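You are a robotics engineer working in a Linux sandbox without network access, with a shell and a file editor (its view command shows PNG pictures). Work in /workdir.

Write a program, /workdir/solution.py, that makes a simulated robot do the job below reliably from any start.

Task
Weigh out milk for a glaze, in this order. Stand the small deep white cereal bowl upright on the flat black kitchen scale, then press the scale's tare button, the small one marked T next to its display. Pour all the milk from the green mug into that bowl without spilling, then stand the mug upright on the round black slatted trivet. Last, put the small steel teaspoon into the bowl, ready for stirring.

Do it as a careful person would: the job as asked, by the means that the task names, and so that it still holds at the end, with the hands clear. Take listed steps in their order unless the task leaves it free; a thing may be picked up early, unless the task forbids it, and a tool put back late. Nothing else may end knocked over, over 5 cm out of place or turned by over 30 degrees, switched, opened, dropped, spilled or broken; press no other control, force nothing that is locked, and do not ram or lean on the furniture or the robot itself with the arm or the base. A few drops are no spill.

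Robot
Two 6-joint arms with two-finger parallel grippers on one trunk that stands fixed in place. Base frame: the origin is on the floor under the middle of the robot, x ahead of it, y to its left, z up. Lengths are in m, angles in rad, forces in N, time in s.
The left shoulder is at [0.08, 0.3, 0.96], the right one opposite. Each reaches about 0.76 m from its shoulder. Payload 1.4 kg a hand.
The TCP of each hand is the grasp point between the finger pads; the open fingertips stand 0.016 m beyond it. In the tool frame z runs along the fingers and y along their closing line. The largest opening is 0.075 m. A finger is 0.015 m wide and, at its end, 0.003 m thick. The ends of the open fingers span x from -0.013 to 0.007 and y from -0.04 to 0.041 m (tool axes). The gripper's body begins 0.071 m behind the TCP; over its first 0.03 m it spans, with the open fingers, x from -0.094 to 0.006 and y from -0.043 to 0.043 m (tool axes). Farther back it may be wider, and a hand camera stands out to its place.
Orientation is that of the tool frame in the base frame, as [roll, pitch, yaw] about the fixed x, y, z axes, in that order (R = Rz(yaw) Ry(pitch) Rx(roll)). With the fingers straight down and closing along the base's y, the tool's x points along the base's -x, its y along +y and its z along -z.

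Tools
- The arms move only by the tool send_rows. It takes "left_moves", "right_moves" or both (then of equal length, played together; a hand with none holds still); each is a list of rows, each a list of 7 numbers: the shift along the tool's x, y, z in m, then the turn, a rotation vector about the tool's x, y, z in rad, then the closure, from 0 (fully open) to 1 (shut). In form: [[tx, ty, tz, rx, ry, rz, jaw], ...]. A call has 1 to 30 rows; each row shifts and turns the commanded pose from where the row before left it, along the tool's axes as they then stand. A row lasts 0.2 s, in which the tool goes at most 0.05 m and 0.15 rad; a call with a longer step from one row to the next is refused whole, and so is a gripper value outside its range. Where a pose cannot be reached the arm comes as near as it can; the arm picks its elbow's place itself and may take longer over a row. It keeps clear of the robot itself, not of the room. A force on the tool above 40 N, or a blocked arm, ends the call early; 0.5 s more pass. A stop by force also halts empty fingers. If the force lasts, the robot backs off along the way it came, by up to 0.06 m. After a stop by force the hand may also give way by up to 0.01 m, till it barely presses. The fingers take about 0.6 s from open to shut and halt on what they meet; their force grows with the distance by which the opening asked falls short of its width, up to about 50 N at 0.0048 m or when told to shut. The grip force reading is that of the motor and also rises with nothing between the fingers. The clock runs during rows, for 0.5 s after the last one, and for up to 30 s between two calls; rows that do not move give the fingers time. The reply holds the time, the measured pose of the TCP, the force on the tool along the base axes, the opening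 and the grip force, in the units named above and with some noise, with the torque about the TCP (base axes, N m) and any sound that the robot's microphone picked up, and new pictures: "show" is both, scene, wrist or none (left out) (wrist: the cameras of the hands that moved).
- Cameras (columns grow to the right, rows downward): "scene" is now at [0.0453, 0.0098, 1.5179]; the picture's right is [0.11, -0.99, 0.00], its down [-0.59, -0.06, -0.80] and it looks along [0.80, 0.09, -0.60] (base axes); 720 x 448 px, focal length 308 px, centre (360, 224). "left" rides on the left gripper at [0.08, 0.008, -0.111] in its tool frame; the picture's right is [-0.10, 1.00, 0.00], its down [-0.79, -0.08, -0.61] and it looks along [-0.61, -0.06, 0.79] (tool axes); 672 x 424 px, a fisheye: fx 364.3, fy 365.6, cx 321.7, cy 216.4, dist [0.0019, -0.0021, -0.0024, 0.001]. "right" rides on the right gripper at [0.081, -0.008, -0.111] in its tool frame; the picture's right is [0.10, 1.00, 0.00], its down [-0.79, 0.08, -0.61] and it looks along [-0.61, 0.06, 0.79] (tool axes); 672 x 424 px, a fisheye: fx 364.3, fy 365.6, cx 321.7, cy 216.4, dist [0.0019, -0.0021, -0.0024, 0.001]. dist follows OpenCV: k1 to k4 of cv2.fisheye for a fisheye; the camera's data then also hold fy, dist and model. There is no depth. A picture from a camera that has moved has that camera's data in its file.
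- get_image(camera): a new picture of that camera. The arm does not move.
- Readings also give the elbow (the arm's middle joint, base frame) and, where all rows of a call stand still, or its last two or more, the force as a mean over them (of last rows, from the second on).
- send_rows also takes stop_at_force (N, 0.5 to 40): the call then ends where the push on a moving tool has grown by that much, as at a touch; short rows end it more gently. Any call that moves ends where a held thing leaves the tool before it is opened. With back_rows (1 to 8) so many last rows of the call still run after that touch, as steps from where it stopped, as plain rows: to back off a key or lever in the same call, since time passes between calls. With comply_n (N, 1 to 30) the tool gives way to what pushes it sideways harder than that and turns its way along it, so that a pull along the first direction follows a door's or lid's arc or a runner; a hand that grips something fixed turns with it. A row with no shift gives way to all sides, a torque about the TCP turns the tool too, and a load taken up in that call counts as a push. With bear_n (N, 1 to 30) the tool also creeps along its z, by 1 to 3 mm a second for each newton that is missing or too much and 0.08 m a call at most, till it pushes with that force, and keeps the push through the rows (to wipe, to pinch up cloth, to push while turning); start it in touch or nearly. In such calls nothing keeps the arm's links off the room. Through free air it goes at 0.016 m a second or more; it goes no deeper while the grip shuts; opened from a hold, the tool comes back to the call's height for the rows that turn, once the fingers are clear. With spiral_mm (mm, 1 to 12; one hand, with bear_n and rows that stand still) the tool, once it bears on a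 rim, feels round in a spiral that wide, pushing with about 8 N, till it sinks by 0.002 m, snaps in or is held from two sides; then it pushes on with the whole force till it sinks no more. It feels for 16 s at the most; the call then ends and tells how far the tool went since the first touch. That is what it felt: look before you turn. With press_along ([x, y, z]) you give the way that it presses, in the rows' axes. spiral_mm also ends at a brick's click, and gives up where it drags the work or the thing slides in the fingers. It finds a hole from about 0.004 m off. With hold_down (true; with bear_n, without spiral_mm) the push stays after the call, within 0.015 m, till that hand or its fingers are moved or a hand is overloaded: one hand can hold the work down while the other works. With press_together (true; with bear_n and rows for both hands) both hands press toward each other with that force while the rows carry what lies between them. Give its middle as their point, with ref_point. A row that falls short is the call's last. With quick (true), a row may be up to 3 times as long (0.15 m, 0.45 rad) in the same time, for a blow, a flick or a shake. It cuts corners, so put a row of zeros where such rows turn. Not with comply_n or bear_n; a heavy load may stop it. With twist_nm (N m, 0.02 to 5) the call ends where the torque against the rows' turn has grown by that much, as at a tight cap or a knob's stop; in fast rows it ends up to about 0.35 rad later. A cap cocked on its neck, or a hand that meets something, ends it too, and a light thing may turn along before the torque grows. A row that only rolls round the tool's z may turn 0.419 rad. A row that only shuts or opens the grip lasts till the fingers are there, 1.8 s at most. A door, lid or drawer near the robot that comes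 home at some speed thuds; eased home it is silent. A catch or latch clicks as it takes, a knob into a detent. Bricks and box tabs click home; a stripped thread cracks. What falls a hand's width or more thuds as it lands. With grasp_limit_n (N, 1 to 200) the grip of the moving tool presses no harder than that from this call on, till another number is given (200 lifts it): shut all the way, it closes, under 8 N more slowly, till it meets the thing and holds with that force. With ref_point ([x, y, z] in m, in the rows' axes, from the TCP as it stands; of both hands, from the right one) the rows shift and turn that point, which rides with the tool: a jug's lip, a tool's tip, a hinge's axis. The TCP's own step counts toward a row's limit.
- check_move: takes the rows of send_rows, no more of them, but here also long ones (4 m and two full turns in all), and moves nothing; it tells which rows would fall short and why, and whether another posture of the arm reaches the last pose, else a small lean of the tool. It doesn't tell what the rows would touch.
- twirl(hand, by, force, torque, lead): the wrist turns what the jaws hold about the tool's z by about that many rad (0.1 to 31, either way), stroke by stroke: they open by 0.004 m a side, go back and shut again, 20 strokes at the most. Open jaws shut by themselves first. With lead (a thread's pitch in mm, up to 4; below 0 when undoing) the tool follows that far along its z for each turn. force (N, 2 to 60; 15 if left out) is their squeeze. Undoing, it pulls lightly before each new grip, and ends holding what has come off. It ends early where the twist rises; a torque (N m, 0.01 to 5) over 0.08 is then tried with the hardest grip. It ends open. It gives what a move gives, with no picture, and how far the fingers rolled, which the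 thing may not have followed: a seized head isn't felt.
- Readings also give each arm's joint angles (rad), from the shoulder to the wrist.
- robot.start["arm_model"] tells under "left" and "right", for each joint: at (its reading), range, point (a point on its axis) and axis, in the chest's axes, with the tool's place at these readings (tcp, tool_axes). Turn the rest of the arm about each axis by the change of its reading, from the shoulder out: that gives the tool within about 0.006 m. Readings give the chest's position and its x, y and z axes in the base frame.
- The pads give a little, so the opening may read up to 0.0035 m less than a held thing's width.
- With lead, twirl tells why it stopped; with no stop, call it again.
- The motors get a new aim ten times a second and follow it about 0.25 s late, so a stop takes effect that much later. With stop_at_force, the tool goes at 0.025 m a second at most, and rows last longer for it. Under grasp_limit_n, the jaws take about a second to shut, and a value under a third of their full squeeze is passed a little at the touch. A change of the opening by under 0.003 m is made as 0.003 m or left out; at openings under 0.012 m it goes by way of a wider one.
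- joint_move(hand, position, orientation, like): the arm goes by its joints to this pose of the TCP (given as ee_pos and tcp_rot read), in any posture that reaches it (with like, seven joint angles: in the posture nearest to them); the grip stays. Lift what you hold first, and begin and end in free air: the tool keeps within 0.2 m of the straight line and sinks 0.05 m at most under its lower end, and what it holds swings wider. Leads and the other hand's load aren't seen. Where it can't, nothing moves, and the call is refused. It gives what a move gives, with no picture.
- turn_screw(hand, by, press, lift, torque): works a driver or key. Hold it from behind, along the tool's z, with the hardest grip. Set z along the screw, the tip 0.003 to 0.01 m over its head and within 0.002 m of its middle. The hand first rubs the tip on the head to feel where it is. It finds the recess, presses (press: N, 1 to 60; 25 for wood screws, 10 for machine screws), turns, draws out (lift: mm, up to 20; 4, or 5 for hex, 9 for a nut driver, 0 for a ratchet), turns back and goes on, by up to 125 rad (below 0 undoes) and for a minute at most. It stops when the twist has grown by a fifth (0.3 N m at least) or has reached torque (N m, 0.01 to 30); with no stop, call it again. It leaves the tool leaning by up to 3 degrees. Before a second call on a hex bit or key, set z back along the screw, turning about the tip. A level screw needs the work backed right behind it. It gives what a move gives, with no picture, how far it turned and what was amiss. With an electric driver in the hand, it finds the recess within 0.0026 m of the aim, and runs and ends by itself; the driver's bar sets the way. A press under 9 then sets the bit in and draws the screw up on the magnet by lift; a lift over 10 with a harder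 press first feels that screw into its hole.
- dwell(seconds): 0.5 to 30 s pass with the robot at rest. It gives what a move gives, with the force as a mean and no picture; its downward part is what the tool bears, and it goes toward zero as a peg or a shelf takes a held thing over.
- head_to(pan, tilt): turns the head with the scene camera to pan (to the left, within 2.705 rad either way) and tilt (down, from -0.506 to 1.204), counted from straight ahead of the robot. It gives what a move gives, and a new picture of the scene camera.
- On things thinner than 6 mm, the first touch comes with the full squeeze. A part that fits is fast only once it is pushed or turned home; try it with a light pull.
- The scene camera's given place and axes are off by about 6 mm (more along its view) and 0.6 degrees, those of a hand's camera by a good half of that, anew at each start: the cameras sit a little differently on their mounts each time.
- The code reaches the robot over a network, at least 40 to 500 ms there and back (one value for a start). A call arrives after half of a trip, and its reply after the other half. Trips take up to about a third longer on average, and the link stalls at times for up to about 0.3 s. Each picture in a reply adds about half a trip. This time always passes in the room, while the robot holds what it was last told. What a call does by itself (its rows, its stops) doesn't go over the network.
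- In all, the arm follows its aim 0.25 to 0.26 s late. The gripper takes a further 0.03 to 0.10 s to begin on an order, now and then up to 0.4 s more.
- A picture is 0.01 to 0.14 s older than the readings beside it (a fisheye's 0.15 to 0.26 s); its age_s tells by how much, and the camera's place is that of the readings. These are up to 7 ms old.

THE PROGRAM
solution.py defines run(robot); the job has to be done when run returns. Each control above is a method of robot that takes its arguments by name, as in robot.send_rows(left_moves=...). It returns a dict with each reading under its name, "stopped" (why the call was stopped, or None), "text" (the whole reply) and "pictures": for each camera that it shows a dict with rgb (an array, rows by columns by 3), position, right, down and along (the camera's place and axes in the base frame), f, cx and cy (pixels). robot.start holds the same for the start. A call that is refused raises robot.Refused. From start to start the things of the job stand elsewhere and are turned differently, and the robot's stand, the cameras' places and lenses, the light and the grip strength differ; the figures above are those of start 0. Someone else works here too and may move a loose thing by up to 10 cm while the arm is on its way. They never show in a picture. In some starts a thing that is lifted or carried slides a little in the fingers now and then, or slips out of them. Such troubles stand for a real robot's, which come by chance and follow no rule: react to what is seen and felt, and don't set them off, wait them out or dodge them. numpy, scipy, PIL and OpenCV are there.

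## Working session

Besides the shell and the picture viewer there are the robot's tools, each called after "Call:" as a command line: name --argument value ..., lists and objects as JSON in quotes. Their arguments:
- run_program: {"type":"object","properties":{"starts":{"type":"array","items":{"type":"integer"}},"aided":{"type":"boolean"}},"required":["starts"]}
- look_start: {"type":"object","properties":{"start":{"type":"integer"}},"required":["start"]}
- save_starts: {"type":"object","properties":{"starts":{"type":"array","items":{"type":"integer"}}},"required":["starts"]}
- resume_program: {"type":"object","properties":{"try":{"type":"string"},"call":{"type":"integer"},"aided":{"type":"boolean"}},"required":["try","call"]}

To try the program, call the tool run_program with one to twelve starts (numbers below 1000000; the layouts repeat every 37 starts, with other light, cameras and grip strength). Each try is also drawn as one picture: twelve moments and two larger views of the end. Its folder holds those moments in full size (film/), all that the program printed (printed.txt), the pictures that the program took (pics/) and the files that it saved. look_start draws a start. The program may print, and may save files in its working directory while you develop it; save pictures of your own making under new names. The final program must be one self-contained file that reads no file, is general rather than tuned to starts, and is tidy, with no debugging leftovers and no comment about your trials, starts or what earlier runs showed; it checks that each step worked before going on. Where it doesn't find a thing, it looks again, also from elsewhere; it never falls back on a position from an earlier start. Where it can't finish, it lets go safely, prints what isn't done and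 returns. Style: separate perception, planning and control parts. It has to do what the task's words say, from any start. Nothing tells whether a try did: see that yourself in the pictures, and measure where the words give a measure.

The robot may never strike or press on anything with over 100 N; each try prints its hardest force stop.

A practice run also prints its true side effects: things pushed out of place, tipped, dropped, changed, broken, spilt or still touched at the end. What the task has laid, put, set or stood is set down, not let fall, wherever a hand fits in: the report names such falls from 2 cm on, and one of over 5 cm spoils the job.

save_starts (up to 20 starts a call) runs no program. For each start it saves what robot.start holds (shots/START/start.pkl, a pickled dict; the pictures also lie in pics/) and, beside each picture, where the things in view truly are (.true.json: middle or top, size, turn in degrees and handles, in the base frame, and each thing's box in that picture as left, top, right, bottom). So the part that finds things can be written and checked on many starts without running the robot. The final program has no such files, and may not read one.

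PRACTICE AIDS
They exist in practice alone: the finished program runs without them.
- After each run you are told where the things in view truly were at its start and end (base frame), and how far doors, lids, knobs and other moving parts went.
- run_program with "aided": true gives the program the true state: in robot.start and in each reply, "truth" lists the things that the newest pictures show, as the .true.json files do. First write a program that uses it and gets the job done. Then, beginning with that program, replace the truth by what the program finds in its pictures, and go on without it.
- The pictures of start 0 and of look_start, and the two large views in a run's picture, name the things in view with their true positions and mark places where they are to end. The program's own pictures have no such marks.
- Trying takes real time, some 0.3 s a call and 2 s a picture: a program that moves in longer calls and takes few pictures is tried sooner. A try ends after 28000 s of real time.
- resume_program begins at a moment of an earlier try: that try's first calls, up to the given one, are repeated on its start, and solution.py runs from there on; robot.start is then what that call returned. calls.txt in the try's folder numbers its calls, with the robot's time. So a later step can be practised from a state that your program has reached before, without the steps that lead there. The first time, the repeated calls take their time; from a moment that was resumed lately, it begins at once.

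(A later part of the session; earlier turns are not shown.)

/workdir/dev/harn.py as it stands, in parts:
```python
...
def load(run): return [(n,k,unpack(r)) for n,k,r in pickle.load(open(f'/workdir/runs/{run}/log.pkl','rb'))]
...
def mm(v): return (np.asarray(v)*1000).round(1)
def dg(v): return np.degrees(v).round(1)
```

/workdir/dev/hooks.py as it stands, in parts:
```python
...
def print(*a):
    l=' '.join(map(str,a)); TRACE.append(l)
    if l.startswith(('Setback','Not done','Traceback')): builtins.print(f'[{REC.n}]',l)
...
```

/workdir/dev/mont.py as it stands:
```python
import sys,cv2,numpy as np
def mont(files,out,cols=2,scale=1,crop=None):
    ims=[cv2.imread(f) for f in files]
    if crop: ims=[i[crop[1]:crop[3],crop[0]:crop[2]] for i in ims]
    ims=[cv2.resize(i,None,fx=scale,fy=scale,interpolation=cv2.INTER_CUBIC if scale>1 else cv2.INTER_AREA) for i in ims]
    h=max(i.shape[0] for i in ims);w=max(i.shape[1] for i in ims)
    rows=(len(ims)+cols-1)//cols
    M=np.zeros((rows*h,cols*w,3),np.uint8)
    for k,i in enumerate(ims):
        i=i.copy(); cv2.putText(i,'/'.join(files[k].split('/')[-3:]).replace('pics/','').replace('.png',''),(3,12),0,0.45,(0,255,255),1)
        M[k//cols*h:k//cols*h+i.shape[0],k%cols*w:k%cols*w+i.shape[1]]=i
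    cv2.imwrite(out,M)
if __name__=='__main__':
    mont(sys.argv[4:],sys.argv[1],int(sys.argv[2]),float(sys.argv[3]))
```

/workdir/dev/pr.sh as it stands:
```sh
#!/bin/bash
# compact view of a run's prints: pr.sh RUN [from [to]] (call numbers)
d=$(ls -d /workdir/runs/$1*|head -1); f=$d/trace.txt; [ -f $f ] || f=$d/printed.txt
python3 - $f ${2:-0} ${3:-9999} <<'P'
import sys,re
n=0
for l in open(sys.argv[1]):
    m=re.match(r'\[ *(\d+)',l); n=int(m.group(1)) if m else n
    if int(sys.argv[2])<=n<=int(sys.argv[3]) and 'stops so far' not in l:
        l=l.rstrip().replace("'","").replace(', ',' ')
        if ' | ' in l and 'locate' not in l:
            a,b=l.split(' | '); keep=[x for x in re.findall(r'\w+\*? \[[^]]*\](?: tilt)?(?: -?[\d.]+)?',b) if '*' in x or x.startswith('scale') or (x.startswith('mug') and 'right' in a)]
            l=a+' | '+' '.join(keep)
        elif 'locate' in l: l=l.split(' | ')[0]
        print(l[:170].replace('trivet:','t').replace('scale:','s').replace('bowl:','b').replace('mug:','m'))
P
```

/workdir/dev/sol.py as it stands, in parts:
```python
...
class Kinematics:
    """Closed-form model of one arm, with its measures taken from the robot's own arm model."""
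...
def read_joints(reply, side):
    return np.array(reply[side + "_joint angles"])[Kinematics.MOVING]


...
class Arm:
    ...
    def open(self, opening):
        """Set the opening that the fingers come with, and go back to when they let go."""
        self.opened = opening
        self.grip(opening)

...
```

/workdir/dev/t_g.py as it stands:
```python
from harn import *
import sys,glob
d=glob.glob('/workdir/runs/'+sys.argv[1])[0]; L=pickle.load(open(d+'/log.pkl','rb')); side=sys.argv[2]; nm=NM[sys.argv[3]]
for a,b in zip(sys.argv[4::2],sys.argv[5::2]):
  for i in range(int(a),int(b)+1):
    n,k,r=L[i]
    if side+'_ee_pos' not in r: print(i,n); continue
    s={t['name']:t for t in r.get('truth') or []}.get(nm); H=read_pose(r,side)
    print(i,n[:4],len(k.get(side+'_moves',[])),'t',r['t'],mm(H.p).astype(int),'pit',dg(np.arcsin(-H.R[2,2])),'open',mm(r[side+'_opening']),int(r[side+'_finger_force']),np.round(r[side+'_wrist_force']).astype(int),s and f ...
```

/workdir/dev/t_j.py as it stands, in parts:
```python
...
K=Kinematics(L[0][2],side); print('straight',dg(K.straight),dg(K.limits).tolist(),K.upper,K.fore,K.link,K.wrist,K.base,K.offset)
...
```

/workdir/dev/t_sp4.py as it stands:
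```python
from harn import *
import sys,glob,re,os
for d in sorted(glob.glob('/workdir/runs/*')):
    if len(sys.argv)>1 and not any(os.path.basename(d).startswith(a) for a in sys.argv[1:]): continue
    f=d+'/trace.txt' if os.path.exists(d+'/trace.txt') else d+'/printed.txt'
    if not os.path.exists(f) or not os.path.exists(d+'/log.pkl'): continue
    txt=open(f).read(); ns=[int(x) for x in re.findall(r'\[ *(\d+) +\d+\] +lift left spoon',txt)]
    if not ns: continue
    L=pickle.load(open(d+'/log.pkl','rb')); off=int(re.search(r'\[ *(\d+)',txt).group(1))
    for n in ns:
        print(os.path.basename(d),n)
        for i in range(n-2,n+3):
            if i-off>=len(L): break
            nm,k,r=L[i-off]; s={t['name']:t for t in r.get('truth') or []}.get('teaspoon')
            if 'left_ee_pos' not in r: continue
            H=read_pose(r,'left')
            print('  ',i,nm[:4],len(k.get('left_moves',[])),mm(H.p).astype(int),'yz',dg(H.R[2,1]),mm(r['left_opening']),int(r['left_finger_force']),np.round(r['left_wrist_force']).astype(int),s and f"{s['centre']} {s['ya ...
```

```bash
cd /workdir; dev/pr.sh 046_start62 146 162; dev/pr.sh 046_start57 110 146; echo; dev/pr.sh 046_start65 33 58; cd dev;  export OMP_NUM_THREADS=1; python t_sp4.py 046_start57 046_start64; cd ..; python dev/mont.py /tmp/m.png 3 0.7 runs/046_start62/ov_151.jpg runs/046_start62/ov_160.jpg runs/046_start57/ov_114.jpg $(grep -h display_width runs/046_start65/trace.txt | sed 's/\[ *\([0-9]*\).*/\1/' | xargs printf "runs/046_start65/ov_%03d.jpg ")
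```

```text
[147   253] survey mug trivet
[148   254]  scene {s 0.81 t 0.94 b 0.92 m 0.53} | scale [-11.6 24.0] 2.3
[148   254] ===== lay_spoon
[148   254] take_spoon
[148   254]  survey spoon bowl
[149   255]   scene {s 0.81 t 0.92 b 0.92 m 0.54} | scale [-11.7 23.9] 2.3
[149   255]   locate spoon True [514.6 173.8 880.0] -80.0 0.27
[149   255]  plan_spoon_grasp pitch 75.6 near finger up 8.0 lean 11.9 (0.0s)
[150   260]  lag left [43.2 -6.9 5.4] [-0.1 -0.6 1.1 -12.1 -0.0 0.0] lead [0.2 0.8 -0.6 0.5 -0.3 0.3]
[151   260]  left {s 0.1 b 0.21} hand [0.0 0.0 0.0] 0.0 | scale [-11.7 23.9] 2.3
[151   260]  locate spoon False  |
Setback: the spoon is not where it was.
[151   260] recover
[152   262]  withdraw left
[153   264]   lag left [14.3 -4.0 -0.5] [0.2 0.4 -0.0 -3.8 -0.0 0.2] lead [-0.1 -0.8 0.7 0.5 -0.3 -0.3]
[156   270]  survey
[157   271]   scene {s 0.83 t 0.98 b 0.12 m 0.56} | scale [-11.7 23.8] 2.3
[157   271]   locate bowl True [690.1 135.6 898.0] -173.7 0.91
[157   271] ===== lay_spoon
[157   271] take_spoon
[157   271]  survey spoon bowl
[158   272]   scene {s 0.81 t 0.96 b 0.92 m 0.56} | scale [-11.7 23.8] 2.3
[158   272]   locate spoon True [514.4 174.6 880.0] -79.5 0.27
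[158   272]  plan_spoon_grasp pitch 75.6 near finger up 8.0 lean 11.9 (0.0s)
[159   277]  lag left [42.7 -7.0 0.9] [-0.0 -0.3 1.5 -12.3 0.1 -0.1] lead [0.2 0.8 -0.6 0.5 -0.3 0.3]
[160   277]  left {s 0.09 b 0.04} hand [0.0 0.0 0.0] 0.0 | scale [-11.7 23.8] 2.3
[160   277]  locate spoon False  |
Setback: the spoon is not where it was.
[160   277] recover
[161   279]  withdraw left
[162   281]   lag left [13.4 -1.7 -1.2] [-0.2 0.3 0.4 -3.7 -0.1 -0.1] lead [-0.1 -0.8 0.7 0.5 -0.3 -0.3]
[110   182] survey mug trivet
[111   183]  scene {s 0.73 t 1.0 b 0.94 m 0.6} | scale [-11.8 10.3] 0.6
[111   183] ===== lay_spoon
[111   183] take_spoon
[111   183]  survey spoon bowl
[112   184]   scene {s 0.75 t 1.0 b 0.94 m 0.6} | scale [-11.8 10.2] 0.6
[112   184]   locate spoon True [489.6 248.2 880.0] -98.0 0.24
[112   184]  plan_spoon_grasp pitch 75.6 near finger up 8.0 lean 11.9 (0.0s)
[113   188]  lag left [16.3 -1.6 -0.5] [0.1 -0.1 -0.1 -3.9 -0.0 0.3] lead [0.1 0.8 -0.6 0.5 -0.3 0.3]
[114   188]  left {s 1.0 b 1.0} hand [-4.1 0.8 -2.5] 0.8 | scale [-11.5 9.5] 0.7
[114   188]  locate spoon False  |
Setback: the spoon is not where it was.
[114   188] recover
[115   189]  withdraw left
[119   197]  survey
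[120   198]   scene {s 0.72 t 1.0 b 0.94 m 0.61} | scale [-11.5 9.5] 0.7
[120   198] ===== lay_spoon
[120   198] take_spoon
[120   198]  survey spoon bowl
[121   199]   scene {s 0.73 t 1.0 b 0.92 m 0.62} | scale [-11.5 9.5] 0.7
[121   199]   locate spoon True [497.5 328.5 880.0] -96.5 0.23
[121   199]  plan_spoon_grasp pitch 77.4 near finger up 4.0 lean 12.0 (0.0s)
[122   203]  lag left [18.6 2.6 -1.4] [0.1 0.3 -0.6 -4.2 0.0 0.1] lead [0.1 0.8 -0.6 0.5 -0.3 0.3]
[123   203]  left {s 1.0} hand [-2.0 -1.8 -1.3] 0.3 | scale [-11.5 9.5] 0.7
[123   203]  locate spoon True [497.5 328.2 880.0] -96.5 0.26
[123   203]  plan_spoon_grasp pitch 77.4 near finger up 4.0 lean 12.0 (0.0s)
[125   207]  lag left [16.4 3.0 -0.9] [0.1 -0.3 0.1 -4.4 -0.1 -0.2] lead [-0.2 0.8 -0.6 -0.5 0.3 -0.3]
[130   213]  lag left [8.6 1.4 3.9] [0.1 0.1 -1.3 -0.8 -0.2 -0.2] lead [-0.0 -1.1 0.1 0.2 -0.2 -0.2]
[133   217]  lag left [0.4 -1.4 9.9] [-0.1 -0.9 -0.5 0.7 -1.0 0.1] lead [-0.1 0.0 1.4 0.2 -0.0 -0.1]
[137   222]  lift left spoon 0.0
[137   222]   tip in spoon frame [13.0 2.8 13.6] force [-11.4 -0.5 3.4] 17
Setback: the spoon is not in the fingers.
[138   223] recover
[139   224]  withdraw left
[140   226]   lag left [8.7 0.6 -10.8] [0.4 0.5 1.3 -3.4 0.5 -0.5] lead [0.1 -0.2 1.0 -0.6 0.7 -0.7]
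[143   232]  survey
[144   233]   scene {s 0.73 t 1.0 b 0.92 m 0.64} | scale [-11.5 9.5] 0.7
[144   233] ===== lay_spoon
[144   233] view left bowl 50 -20 70
[146   237]  left {s 1.0 t 0.6 b 0.96 m 0.63} hand [1.2 1.3 1.2] 1.1 | scale [-11.3 9.5] 0.7
[146   237] steel_in_bowl 0.0004739785761683572 (0.0s)
[146   237] view left bowl 50 20 -70

[ 33    59]  withdraw left
[ 37    69] survey bowl scale
[ 38    70]  scene {s 0.77 t 0.94 b 0.91 m 0.74} | scale [5.1 -6.0] -0.2
[ 38    70] ===== press_tare
[ 38    70] plan_press left pitch 54.0 (0.0s)
[ 38    70] view left scale 55 0 -60 [0.0 -0.086 0.018]
[ 40    74]  left {s 1.0 b 1.0} hand [-1.8 0.7 -1.0] 0.4 | scale [5.0 -6.1] -0.3
[ 43    82] left {s 1.0 t 0.52 b 1.0 m 0.88} hand [0.5 -0.2 0.6] 0.8 | scale [4.9 -4.8] -0.3
[ 47    88] left {s 1.0 t 0.67 b 1.0} hand [-0.3 -0.0 -0.3] 0.1 | scale [4.8 -4.8] -0.3
      #50> heard: click
      #51> heard: click
[ 51    96] view left scale 68 0 0 [0.0 -0.086 0.018]
[ 53   100]  left {s 0.99 t 0.82 b 1.0 m 0.82} hand [-0.0 -2.2 -1.1] 0.4 | scale [5.4 -4.4] -0.4
[ 53   100] display_width 0.48000000000000004 (0.0s)
[ 56   107] ===== pour_milk
[ 56   107] survey bowl mug
[ 57   108]  scene {s 0.72 t 0.94 b 0.94 m 0.75} | scale [5.3 -4.6] -0.4
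[ 57   108] take_mug
[ 57   108]  find_handle right
[ 57   108]   view right mug 45 30 -75
046_start57 137
   135 send 3 [519 317 908] yz -1.4 23.0 0 [1 2 6] [0.504, 0.32, 0.887] -97.0 tilt 16 foot [0.876, 0.898]
   136 send 3 [518 316 908] yz -1.4 23.0 0 [-3  0  5] [0.504, 0.32, 0.887] -97.0 tilt 17 foot [0.876, 0.899]
   137 send 3 [518 316 908] yz -1.3 23.0 0 [-11   0   3] [0.504, 0.32, 0.887] -97.0 tilt 17 foot [0.876, 0.899]
   138 send 2 [517 318 898] yz -0.0 0.0 44 [0 1 4] [0.508, 0.319, 0.887] -97.0 tilt 13 foot [0.877, 0.898]
   139 send 2 [512 319 898] yz 0.7 22.5 0 [-5  1  5] [0.487, 0.321, 0.887] -82.0 tilt 18 foot [0.876, 0.898]
046_start57 159
   157 send 3 [489 320 919] yz 3.7 23.5 0 [6 0 1] [0.487, 0.321, 0.887] -82.0 tilt 18 foot [0.876, 0.898]
   158 send 6 [488 321 905] yz 3.7 23.5 0 [2 0 1] [0.487, 0.321, 0.887] -82.0 tilt 18 foot [0.876, 0.898]
   159 send 4 [489 321 900] yz 3.5 23.5 0 [2 1 2] [0.487, 0.321, 0.887] -82.0 tilt 18 foot [0.876, 0.898]
   160 send 2 [489 321 900] yz 3.5 4.6 58 [-3 -1  1] [0.488, 0.321, 0.887] -80.0 tilt 15 foot [0.876, 0.897]
   161 send 9 [488 320 937] yz 3.6 4.6 57 [-2  0 -3] [0.488, 0.322, 0.922] -80.0 tilt 15 foot [0.912, 0.933]
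046_start64 136
   134 send 5 [490 184 901] yz -0.2 22.8 0 [-2  1  1] [0.493, 0.18, 0.887] 90.0 tilt 0 foot [0.88, 0.894]
   135 send 3 [489 185 902] yz -0.9 22.8 0 [-6  3 -2] [0.493, 0.18, 0.887] 90.0 tilt 0 foot [0.88, 0.894]
   136 send 4 [491 184 895] yz -0.5 22.8 0 [ 6 -3  4] [0.493, 0.18, 0.887] 90.0 tilt 0 foot [0.88, 0.894]
   137 send 2 [493 184 895] yz 0.0 5.0 50 [ 5 -2  2] [0.498, 0.18, 0.887] 92.0 tilt 17 foot [0.876, 0.899]
   138 send 9 [490 184 932] yz 1.9 5.0 51 [-1  1 -2] [0.496, 0.18, 0.924] 92.0 tilt 16 foot [0.911, 0.937]
046_start64 165
   163 send 3 [518 138 901] yz 7.2 22.4 0 [-9  5 -2] [0.521, 0.128, 0.887] 87.0 tilt 13 foot [0.877, 0.898]
   164 send 3 [520 136 906] yz 7.9 22.4 0 [ 9 -5  2] [0.521, 0.128, 0.887] 87.0 tilt 13 foot [0.877, 0.898]
   165 send 4 [518 136 897] yz 7.4 22.4 0 [ 5 -2  2] [0.521, 0.128, 0.887] 87.0 tilt 13 foot [0.877, 0.898]
   166 send 2 [518 136 897] yz 7.4 4.6 51 [ 5 -3  2] [0.524, 0.128, 0.887] 88.0 tilt 5 foot [0.879, 0.896]
   167 send 9 [513 138 926] yz 10.5 4.6 50 [ 1  0 -2] [0.52, 0.13, 0.917] 89.0 tilt 3 foot [0.907, 0.928]
```

View /tmp/m.png

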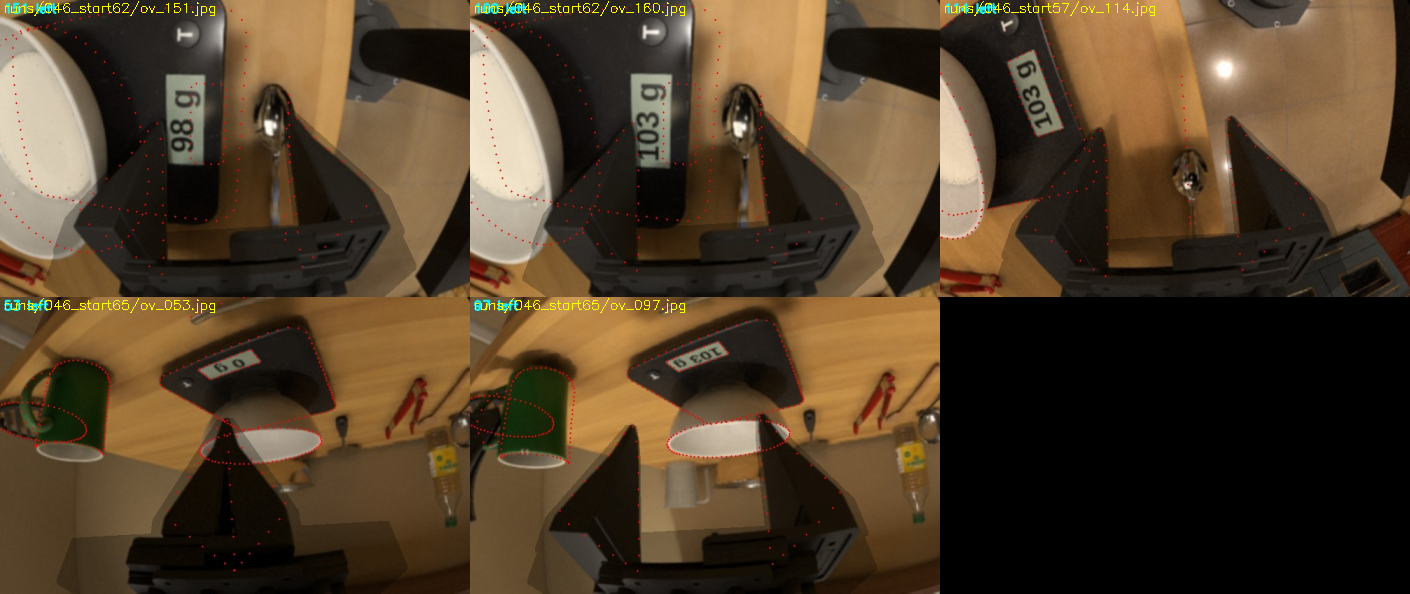

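```bash
cd /workdir/dev; export OMP_NUM_THREADS=1; cat t_j.py; python - <<'P'
from harn import *
for run,ii in (('046_start62',(149,150,152,153,159)),('046_start57',(112,113,122,125,126,130,140))):
    L=pickle.load(open(f'/workdir/runs/{run}/log.pkl','rb')); K=Kinematics(L[0][2],'left'); print(dg(K.limits).tolist())
    for i in ii:
        n,k,r=L[i]
        print(run,i,n,len(k.get('left_moves',[])),r['t'],dg(read_joints(r,'left')),mm(r['left_ee_pos']),r['left_wrist_force'],r['left_moment'],[l for l in r['text'].split('\n') if not l.startswith(('t:','left_','right_','chest','head'))])
P
grep -h "lag" ../runs/04[3-6]*/trace.txt | awk '{print}' | python -c "
import sys,re
for l in sys.stdin:
    v=eval(re.findall(r'\[[^]]*\]',l)[2])
    if max(map(abs,v))>3: print(l.rstrip()[:130])
" | head -40
```

```text
from harn import *
import sys,glob
L=pickle.load(open(glob.glob(f'/workdir/runs/{sys.argv[1]}*')[0]+'/log.pkl','rb')); side=sys.argv[2]
K=Kinematics(L[0][2],side); print('straight',dg(K.straight),dg(K.limits).tolist(),K.upper,K.fore,K.link,K.wrist,K.base,K.offset)
cmd=read_pose(L[0][2],side)
for i,(n,k,r) in enumerate(L):
    if n=='joint_move' and k['hand']==side: cmd=Pose(k['position'],Rotation.from_euler('xyz',k['orientation']).as_matrix())
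    for row in k.get(side+'_moves',[]): cmd=cmd@Pose(row[:3],turn(row[3:6]))
    if int(sys.argv[3])<=i<=int(sys.argv[4]) and n=='send_rows' and side+'_moves' in k:
        q,s=K.solve(cmd); print(i,len(k[side+'_moves']),r['t'],'cmd',dg(q),'slack',mm(s),'read-cmd',dg(read_joints(r,side)-q),mm(read_pose(r,side).p-cmd.p),r[side+'_wrist_force'],r['stopped'] and 'STOP')
    if r.get('stopped'): cmd=read_pose(r,side)
[[-148.0, 173.0], [-88.0, 118.0], [2.0, 175.0], [-88.0, 88.0], [2.0, 178.0], [-118.0, 118.0]]
046_start62 149 head_to 0 255.4 [-20.4 -15.9 100.4  61.7  86.6  -9.9] [ 326.5  397.  1073.3] [0.7, -0.3, 1.2] [-0.01, 0.06, 0.04] []
046_start62 150 send_rows 17 260.0 [ 12.7  53.4  37.6  73.3  75.  106.2] [578.2  96.8 961.2] [-9.0, 1.6, -6.4] [-0.29, -1.51, 0.01] ["left joints allow a turn about the tool's z of: [0.0, -0.175]"]
046_start62 152 send_rows 2 261.5 [ 12.7  54.   36.8  73.   75.  106.2] [581.5  96.3 960.5] [-15.2, 1.8, -8.1] [-0.27, -1.56, -0.01] ["left joints allow a turn about the tool's z of: [0.0, -0.175]"]
046_start62 153 send_rows 10 264.2 [ 11.8  41.7  47.4  77.8  74.8 105.1] [ 533.6  115.  1006.4] [11.6, -1.8, 1.6] [-0.11, -0.5, 0.0] ["left joints allow a turn about the tool's z of: [0.349, -0.175]"]
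046_start62 159 send_rows 17 277.3 [ 12.7  53.7  38.   73.2  75.1 106.5] [578.1  97.8 956.5] [-15.3, 2.0, -8.4] [-0.31, -1.42, -0.03] ["left joints allow a turn about the tool's z of: [0.175, -0.175]"]
[[-148.0, 173.0], [-88.0, 118.0], [2.0, 175.0], [-88.0, 88.0], [2.0, 178.0], [-118.0, 118.0]]
046_start57 112 head_to 0 184.1 [-23.1 -15.4  99.9  64.1  86.5  -5.7] [ 316.   402.7 1070.4] [1.0, -0.2, -0.3] [-0.01, 0.04, 0.06] []
046_start57 113 send_rows 14 188.0 [ 4.6 46.2 51.2 81.8 79.9 86.2] [514.5 190.7 940.9] [-12.7, 1.0, -5.2] [-0.08, -0.55, -0.1] ["left joints allow a turn about the tool's z of: [0.175, -0.524]"]
046_start57 122 send_rows 14 203.0 [-6.1 47.7 48.3 81.6 79.9 76.6] [529.7 278.7 941.6] [-14.2, -1.7, -5.8] [0.05, -0.68, -0.07] ["left joints allow a turn about the tool's z of: [0.175, -0.698]"]
046_start57 125 send_rows 6 206.7 [-11.   51.8  45.7  80.9  80.3  71.5] [534.8 321.8 919.6] [-10.6, -2.8, -4.5] [0.05, -0.44, 0.04] ["left joints allow a turn about the tool's z of: [0.175, -0.698]"]
046_start57 126 send_rows 3 207.9 [-11.1  52.2  46.1  81.1  80.5  71.7] [532.8 322.8 914.4] [-8.8, -1.5, -4.0] [0.11, -0.67, -0.02] ["left joints allow a turn about the tool's z of: [0.175, -0.698]"]
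046_start57 130 send_rows 6 213.1 [-11.   51.8  47.6  81.4  80.2  71.5] [526.9 320.5 911.7] [4.7, 0.3, 0.2] [0.06, -0.2, 0.0] ["left joints allow a turn about the tool's z of: [0.349, -0.698]"]
046_start57 140 send_rows 10 226.5 [-11.5  48.   46.8  81.7  81.1  70.3] [528.6 327.5 943.5] [7.3, 0.9, 0.8] [0.05, -0.33, 0.03] ["left joints allow a turn about the tool's z of: [0.349, -0.698]"]
[208   372]  lag left [23.7, -2.0, 0.8] [-0.0, -0.2, 0.7, -6.7, 0.2, -0.2] lead [0.2, 0.8, -0.7, 0.5, -0.3, 0.3]
[ 92   157]   lag right [5.3, 2.5, 7.4] [-0.3, -1.5, 1.8, -3.2, -0.3, 0.2] lead [0.2, 0.8, -0.7, 0.5, 0.3, 0.3]
[113   188]  lag left [16.3, -1.6, -0.5] [0.1, -0.1, -0.1, -3.9, -0.0, 0.3] lead [0.1, 0.8, -0.6, 0.5, -0.3, 0.3]
[122   203]  lag left [18.6, 2.6, -1.4] [0.1, 0.3, -0.6, -4.2, 0.0, 0.1] lead [0.1, 0.8, -0.6, 0.5, -0.3, 0.3]
[125   207]  lag left [16.4, 3.0, -0.9] [0.1, -0.3, 0.1, -4.4, -0.1, -0.2] lead [-0.2, 0.8, -0.6, -0.5, 0.3, -0.3]
[140   226]   lag left [8.7, 0.6, -10.8] [0.4, 0.5, 1.3, -3.4, 0.5, -0.5] lead [0.1, -0.2, 1.0, -0.6, 0.7, -0.7]
[ 75   139]   lag right [0.9, -0.1, 10.7] [-0.1, 1.4, -5.1, 3.0, -0.1, 0.5] lead [0.2, -0.8, -0.4, 0.5, 0.3, 0.3]
[150   260]  lag left [43.2, -6.9, 5.4] [-0.1, -0.6, 1.1, -12.1, -0.0, 0.0] lead [0.2, 0.8, -0.6, 0.5, -0.3, 0.3]
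[153   264]   lag left [14.3, -4.0, -0.5] [0.2, 0.4, -0.0, -3.8, -0.0, 0.2] lead [-0.1, -0.8, 0.7, 0.5, -0.3, -0.3]
[159   277]  lag left [42.7, -7.0, 0.9] [-0.0, -0.3, 1.5, -12.3, 0.1, -0.1] lead [0.2, 0.8, -0.6, 0.5, -0.3, 0.3]
[162   281]   lag left [13.4, -1.7, -1.2] [-0.2, 0.3, 0.4, -3.7, -0.1, -0.1] lead [-0.1, -0.8, 0.7, 0.5, -0.3, -0.3]
[168   294]  lag left [44.1, -7.0, 5.8] [-0.1, -0.5, 1.0, -12.2, 0.0, 0.2] lead [0.2, 0.8, -0.6, 0.5, -0.3, 0.3]
[171   299]   lag left [11.8, -2.3, -0.9] [0.0, 0.0, 0.7, -3.6, -0.0, 0.0] lead [-0.2, -0.8, 0.6, 0.5, -0.3, -0.3]
[177   312]  lag left [44.1, -6.6, 4.8] [-0.1, -0.5, 1.0, -12.2, -0.0, -0.0] lead [0.2, 0.8, -0.6, 0.5, -0.3, 0.3]
[180   316]   lag left [11.7, -2.0, -0.8] [0.1, -0.2, 0.7, -3.6, -0.0, 0.1] lead [-0.2, -0.8, 0.6, 0.5, -0.3, -0.3]
[186   329]  lag left [49.7, -8.2, 9.1] [-0.0, -0.0, -0.5, -12.7, -0.0, 0.2] lead [0.2, 0.8, -0.6, 0.5, -0.3, 0.3]
[189   333]   lag left [11.6, -2.7, -1.2] [0.0, 0.0, 0.7, -3.6, -0.0, -0.0] lead [-0.2, -0.8, 0.6, 0.5, -0.3, -0.3]
[113   215]   lag right [-8.1, -0.2, -9.1] [-1.9, -5.2, 6.6, -4.7, -1.9, -0.9] lead [-0.2, -0.8, -0.7, 0.5, 0.3, -0.3]
```

```bash
cd /workdir/dev; export OMP_NUM_THREADS=1; python t_j.py 046_start62 left 149 162; python t_j.py 046_start57 left 113 142;  python t_g.py 046_start62 left bowl 149 162 | grep -v get_; ls ../runs/046_start62/film | head -20
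```

```text
straight 13.8 [[-148.0, 173.0], [-88.0, 118.0], [2.0, 175.0], [-88.0, 88.0], [2.0, 178.0], [-118.0, 118.0]] 0.2639921400345094 0.2522320360303187 0.07400139000000003 [-0.0440278   0.         -0.16637698] [0.0598 0.3    0.9599] 0.020000249998437525
150 17 260.0 cmd [ 13.   54.8  35.9  85.9  74.7 106.5] slack 9.6 read-cmd [ -0.3  -1.4   1.7 -12.6   0.3  -0.3] [43.1 -6.7 13.8] [-9.0, 1.6, -6.4] None
152 2 261.5 cmd [ 13.   54.8  35.9  85.9  74.7 106.5] slack 9.6 read-cmd [ -0.3  -0.8   0.9 -12.9   0.3  -0.3] [46.4 -7.2 13.1] [-15.2, 1.8, -8.1] None
153 10 264.2 cmd [ 11.4  40.5  48.1  82.1  74.6 104.6] slack 22.9 read-cmd [ 0.4  1.2 -0.7 -4.3  0.2  0.5] [18.1 -6.1 -2.1] [11.6, -1.8, 1.6] None
154 17 268.2 cmd [-20.7 -15.9 100.3  60.6  87.2 -10. ] slack 140.3 read-cmd [ 0.2  0.6 -0.6  0.6 -0.5  0.2] [ 1.6 -2.1 -0.4] [1.1, -0.3, 1.3] None
156 2 270.1 cmd [-20.7 -15.9 100.3  60.6  87.2 -10. ] slack 140.3 read-cmd [ 0.2  0.5 -0.4  0.5 -0.3  0.2] [ 1.6 -2.2 -0.9] [2.0, 0.2, 2.9] None
159 17 277.3 cmd [ 12.9  54.8  35.9  86.   74.7 106.9] slack 9.6 read-cmd [ -0.2  -1.1   2.1 -12.8   0.5  -0.4] [42.8 -6.7  9.1] [-15.3, 2.0, -8.4] None
161 2 278.8 cmd [ 12.9  54.8  35.9  86.   74.7 106.9] slack 9.6 read-cmd [ -0.2  -1.1   1.3 -12.8   0.5  -0.4] [45.3 -7.4 13.6] [-13.8, 1.6, -8.7] None
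162 10 281.4 cmd [ 11.3  40.4  48.2  82.1  74.6 105. ] slack 23.1 read-cmd [-0.   1.1 -0.3 -4.2  0.1  0.2] [17.4 -3.6 -3. ] [6.7, -1.4, 0.0] None
straight 13.8 [[-148.0, 173.0], [-88.0, 118.0], [2.0, 175.0], [-88.0, 88.0], [2.0, 178.0], [-118.0, 118.0]] 0.264040091652764 0.2522686266660998 0.07402729 [-0.04402635  0.         -0.16624378] [0.0599 0.2998 0.96  ] 0.01997523466695699
113 14 188.0 cmd [ 4.6 47.  50.7 86.2 79.6 86.2] slack 26.6 read-cmd [-0.1 -0.9  0.5 -4.4  0.3 -0. ] [16.7 -0.1  3.4] [-12.7, 1.0, -5.2] None
115 2 189.4 cmd [ 4.6 47.  50.7 86.2 79.6 86.2] slack 26.6 read-cmd [-0.1 -0.9  0.4 -4.4  0.3 -0. ] [17.  -0.2  3.4] [-8.5, 1.2, -2.7] None
116 10 192.0 cmd [ 3.4 37.1 53.4 83.7 80.2 84.6] slack 30.6 read-cmd [ 0.3  0.9 -0.4 -1.1 -0.1  0.1] [ 6.2 -3.  -4.8] [10.9, -1.5, 3.3] None
117 13 195.2 cmd [-23.2 -15.4  99.7  63.2  86.7  -6.1] slack 138.4 read-cmd [ 0.3  0.4 -0.4  0.4 -0.4  0.4] [ 1.2 -2.2 -0.7] [2.4, -0.9, 3.0] None
119 2 196.9 cmd [-23.2 -15.4  99.7  63.2  86.7  -6.1] slack 138.4 read-cmd [ 0.3  0.4 -0.4  0.4 -0.4  0.4] [ 1.1 -2.2 -0.5] [1.9, 0.2, 1.8] None
122 14 203.0 cmd [-6.  48.2 48.2 86.2 79.6 76.8] slack 23.2 read-cmd [-0.1 -0.5  0.1 -4.7  0.3 -0.2] [18.4  4.2  2.7] [-14.2, -1.7, -5.8] None
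124 2 204.9 cmd [-6.  48.2 48.2 86.2 79.6 76.8] slack 23.2 read-cmd [-0.1 -0.5 -0.1 -4.7  0.3 -0.2] [19.2  4.4  3.2] [-6.0, -0.6, -2.9] None
125 6 206.7 cmd [-11.2  52.9  44.9  84.8  80.7  71.4] slack 19.0 read-cmd [ 0.2 -1.1  0.8 -3.9 -0.5  0.1] [13.6 -0.3  4.5] [-10.6, -2.8, -4.5] None
126 3 207.9 cmd [-11.3  52.9  46.   86.2  80.7  72.1] slack 20.3 read-cmd [ 0.1 -0.7  0.1 -5.2 -0.2 -0.4] [20.5  2.5  3.2] [-8.8, -1.5, -4.0] None
127 3 209.0 cmd [-11.2  51.3  45.9  86.2  80.1  72.1] slack 20.2 read-cmd [ 0.1  0.7 -0.3 -5.2  0.2 -0.2] [20.8  4.4 -6.2] [5.1, 0.3, -1.8] None
128 3 210.2 cmd [-11.1  51.   46.4  86.2  80.1  71.7] slack 20.8 read-cmd [ 0.1  0.4  0.8 -4.8  0.1  0.3] [15.8  3.1 -7.9] [7.7, 2.2, 0.3] None
129 3 211.4 cmd [-11.1  51.9  44.9  86.2  80.2  71.5] slack 18.9 read-cmd [ 0.1 -0.6 -0.2 -5.3  0.   0.2] [21.9  3.7  3.1] [-12.6, -3.8, -4.7] None
130 6 213.1 cmd [-11.1  50.6  49.1  82.4  80.2  71.5] slack 24.3 read-cmd [ 0.1  1.2 -1.5 -1.   0.   0. ] [ 9.   1.5 -3.6] [4.7, 0.3, 0.2] None
131 3 214.3 cmd [-11.1  50.4  50.5  83.2  80.3  71.8] slack 26.3 read-cmd [ 0.1  0.6 -1.3 -1.6 -0.1  0.1] [10.7  0.8 -0.6] [3.8, 1.6, 1.6] None
132 3 215.5 cmd [-11.2  52.   50.4  83.2  80.4  71.6] slack 26.2 read-cmd [ 0.1 -1.2 -0.2 -1.8 -0.5  0.3] [ 9.4 -0.6  9.9] [-9.3, -2.4, -0.9] None
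133 4 216.8 cmd [-11.2  51.6  52.3  80.6  80.4  71.7] slack 29.0 read-cmd [ 0.  -0.9 -1.9  0.5 -1.   0.1] [ 6.7 -1.2 15.6] [7.3, 1.5, 6.4] None
134 3 218.0 cmd [-11.1  52.6  52.5  79.9  81.1  71.3] slack 29.2 read-cmd [-0.2 -2.3 -1.   0.3 -1.9  0.4] [ 7.2 -2.  23.5] [5.9, 2.1, 8.5] None
135 3 219.2 cmd [-10.7  52.7  51.2  80.1  81.1  71.1] slack 27.3 read-cmd [-0.5 -2.  -0.5  0.6 -1.9  0.5] [ 2.9 -0.4 19.7] [0.6, 1.6, 6.5] None
136 3 220.3 cmd [-10.6  52.7  51.8  79.8  81.1  71.1] slack 28.2 read-cmd [-0.6 -2.1 -0.7  0.7 -1.9  0.5] [ 3.5  0.1 21.9] [-2.6, 0.3, 5.3] None
137 3 221.6 cmd [-10.6  52.7  51.5  79.7  81.1  71.1] slack 27.7 read-cmd [-0.5 -2.  -0.6  1.  -1.9  0.4] [ 1.7 -0.3 20.6] [-11.4, -0.5, 3.4] None
138 2 222.8 cmd [-10.6  52.7  51.5  79.7  81.1  71.1] slack 27.7 read-cmd [-0.5 -0.7 -1.   1.1 -1.   0.2] [ 0.8  1.6 10.8] [0.5, 0.9, 3.6] None
139 2 223.9 cmd [-10.6  52.7  51.5  79.7  81.1  71.1] slack 27.7 read-cmd [-0.4 -1.3 -0.1  1.5 -0.3 -1.2] [-4.9  2.5 11.3] [-4.6, 1.3, 4.7] None
140 10 226.5 cmd [-11.8  47.4  46.5  84.5  81.2  70.2] slack 20.9 read-cmd [ 0.3  0.6  0.3 -2.8 -0.2  0.1] [10.5 -0.7 -6.3] [7.3, 0.9, 0.8] None
141 13 229.7 cmd [-23.2 -15.3  99.5  63.2  86.6  -6.1] slack 137.9 read-cmd [ 0.2  0.1 -0.2  0.6 -0.5  0.1] [-0.2 -2.5 -0.1] [3.7, -0.5, 2.5] None
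149 head 0 t 255.4 [ 326  397 1073] pit 56.1 open 74.5 0 [1 0 1] [0.69, 0.115, 0.932] y166.0 tilt 0 [0.898, 0.966]  
150 send 17 t 260.0 [578  96 961] pit 68.4 open 74.5 0 [-9  2 -6] [0.698, 0.112, 0.932] y169.0 tilt 0 [0.898, 0.966]  
152 send 2 t 261.5 [581  96 960] pit 68.0 open 74.5 0 [-15   2  -8] [0.701, 0.111, 0.932] y170.0 tilt 0 [0.898, 0.966]  
153 send 10 t 264.2 [ 533  115 1006] pit 70.0 open 74.5 0 [12 -2  2] [0.702, 0.111, 0.932] y170.0 tilt 0 [0.898, 0.966]  
154 send 17 t 268.2 [ 331  398 1075] pit 55.4 open 74.5 0 [1 0 1] [0.702, 0.111, 0.932] y170.0 tilt 0 [0.898, 0.966]  
155 join 0 t 269.1 [ 331  398 1074] pit 55.4 open 74.5 0 [3 1 3] [0.702, 0.111, 0.932] y170.0 tilt 0 [0.898, 0.966]  
156 send 2 t 270.1 [ 331  398 1074] pit 55.4 open 74.5 0 [2 0 3] [0.702, 0.111, 0.932] y170.0 tilt 0 [0.898, 0.966]  
157 head 0 t 271.2 [ 330  398 1074] pit 55.4 open 74.5 0 [3 1 4] [0.702, 0.111, 0.932] y170.0 tilt 0 [0.898, 0.966]  
158 head 0 t 272.5 [ 330  398 1074] pit 55.4 open 74.5 0 [3 0 1] [0.702, 0.111, 0.932] y170.0 tilt 0 [0.898, 0.966]  
159 send 17 t 277.3 [578  97 956] pit 68.8 open 74.5 0 [-15   2  -8] [0.702, 0.111, 0.932] y170.0 tilt 0 [0.898, 0.966]  
161 send 2 t 278.8 [580  97 961] pit 68.4 open 74.5 0 [-14   2  -9] [0.702, 0.111, 0.932] y170.0 tilt 0 [0.898, 0.966]  
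162 send 10 t 281.4 [ 533  118 1005] pit 70.2 open 74.5 0 [ 7 -1  0] [0.702, 0.111, 0.932] y170.0 tilt 0 [0.898, 0.966]  
00_0s.png
01_31s.png
02_48s.png
03_74s.png
04_112s.png
05_163s.png
06_195s.png
07_239s.png
08_272s.png
09_307s.png
10_325s.png
11_342s.png
```

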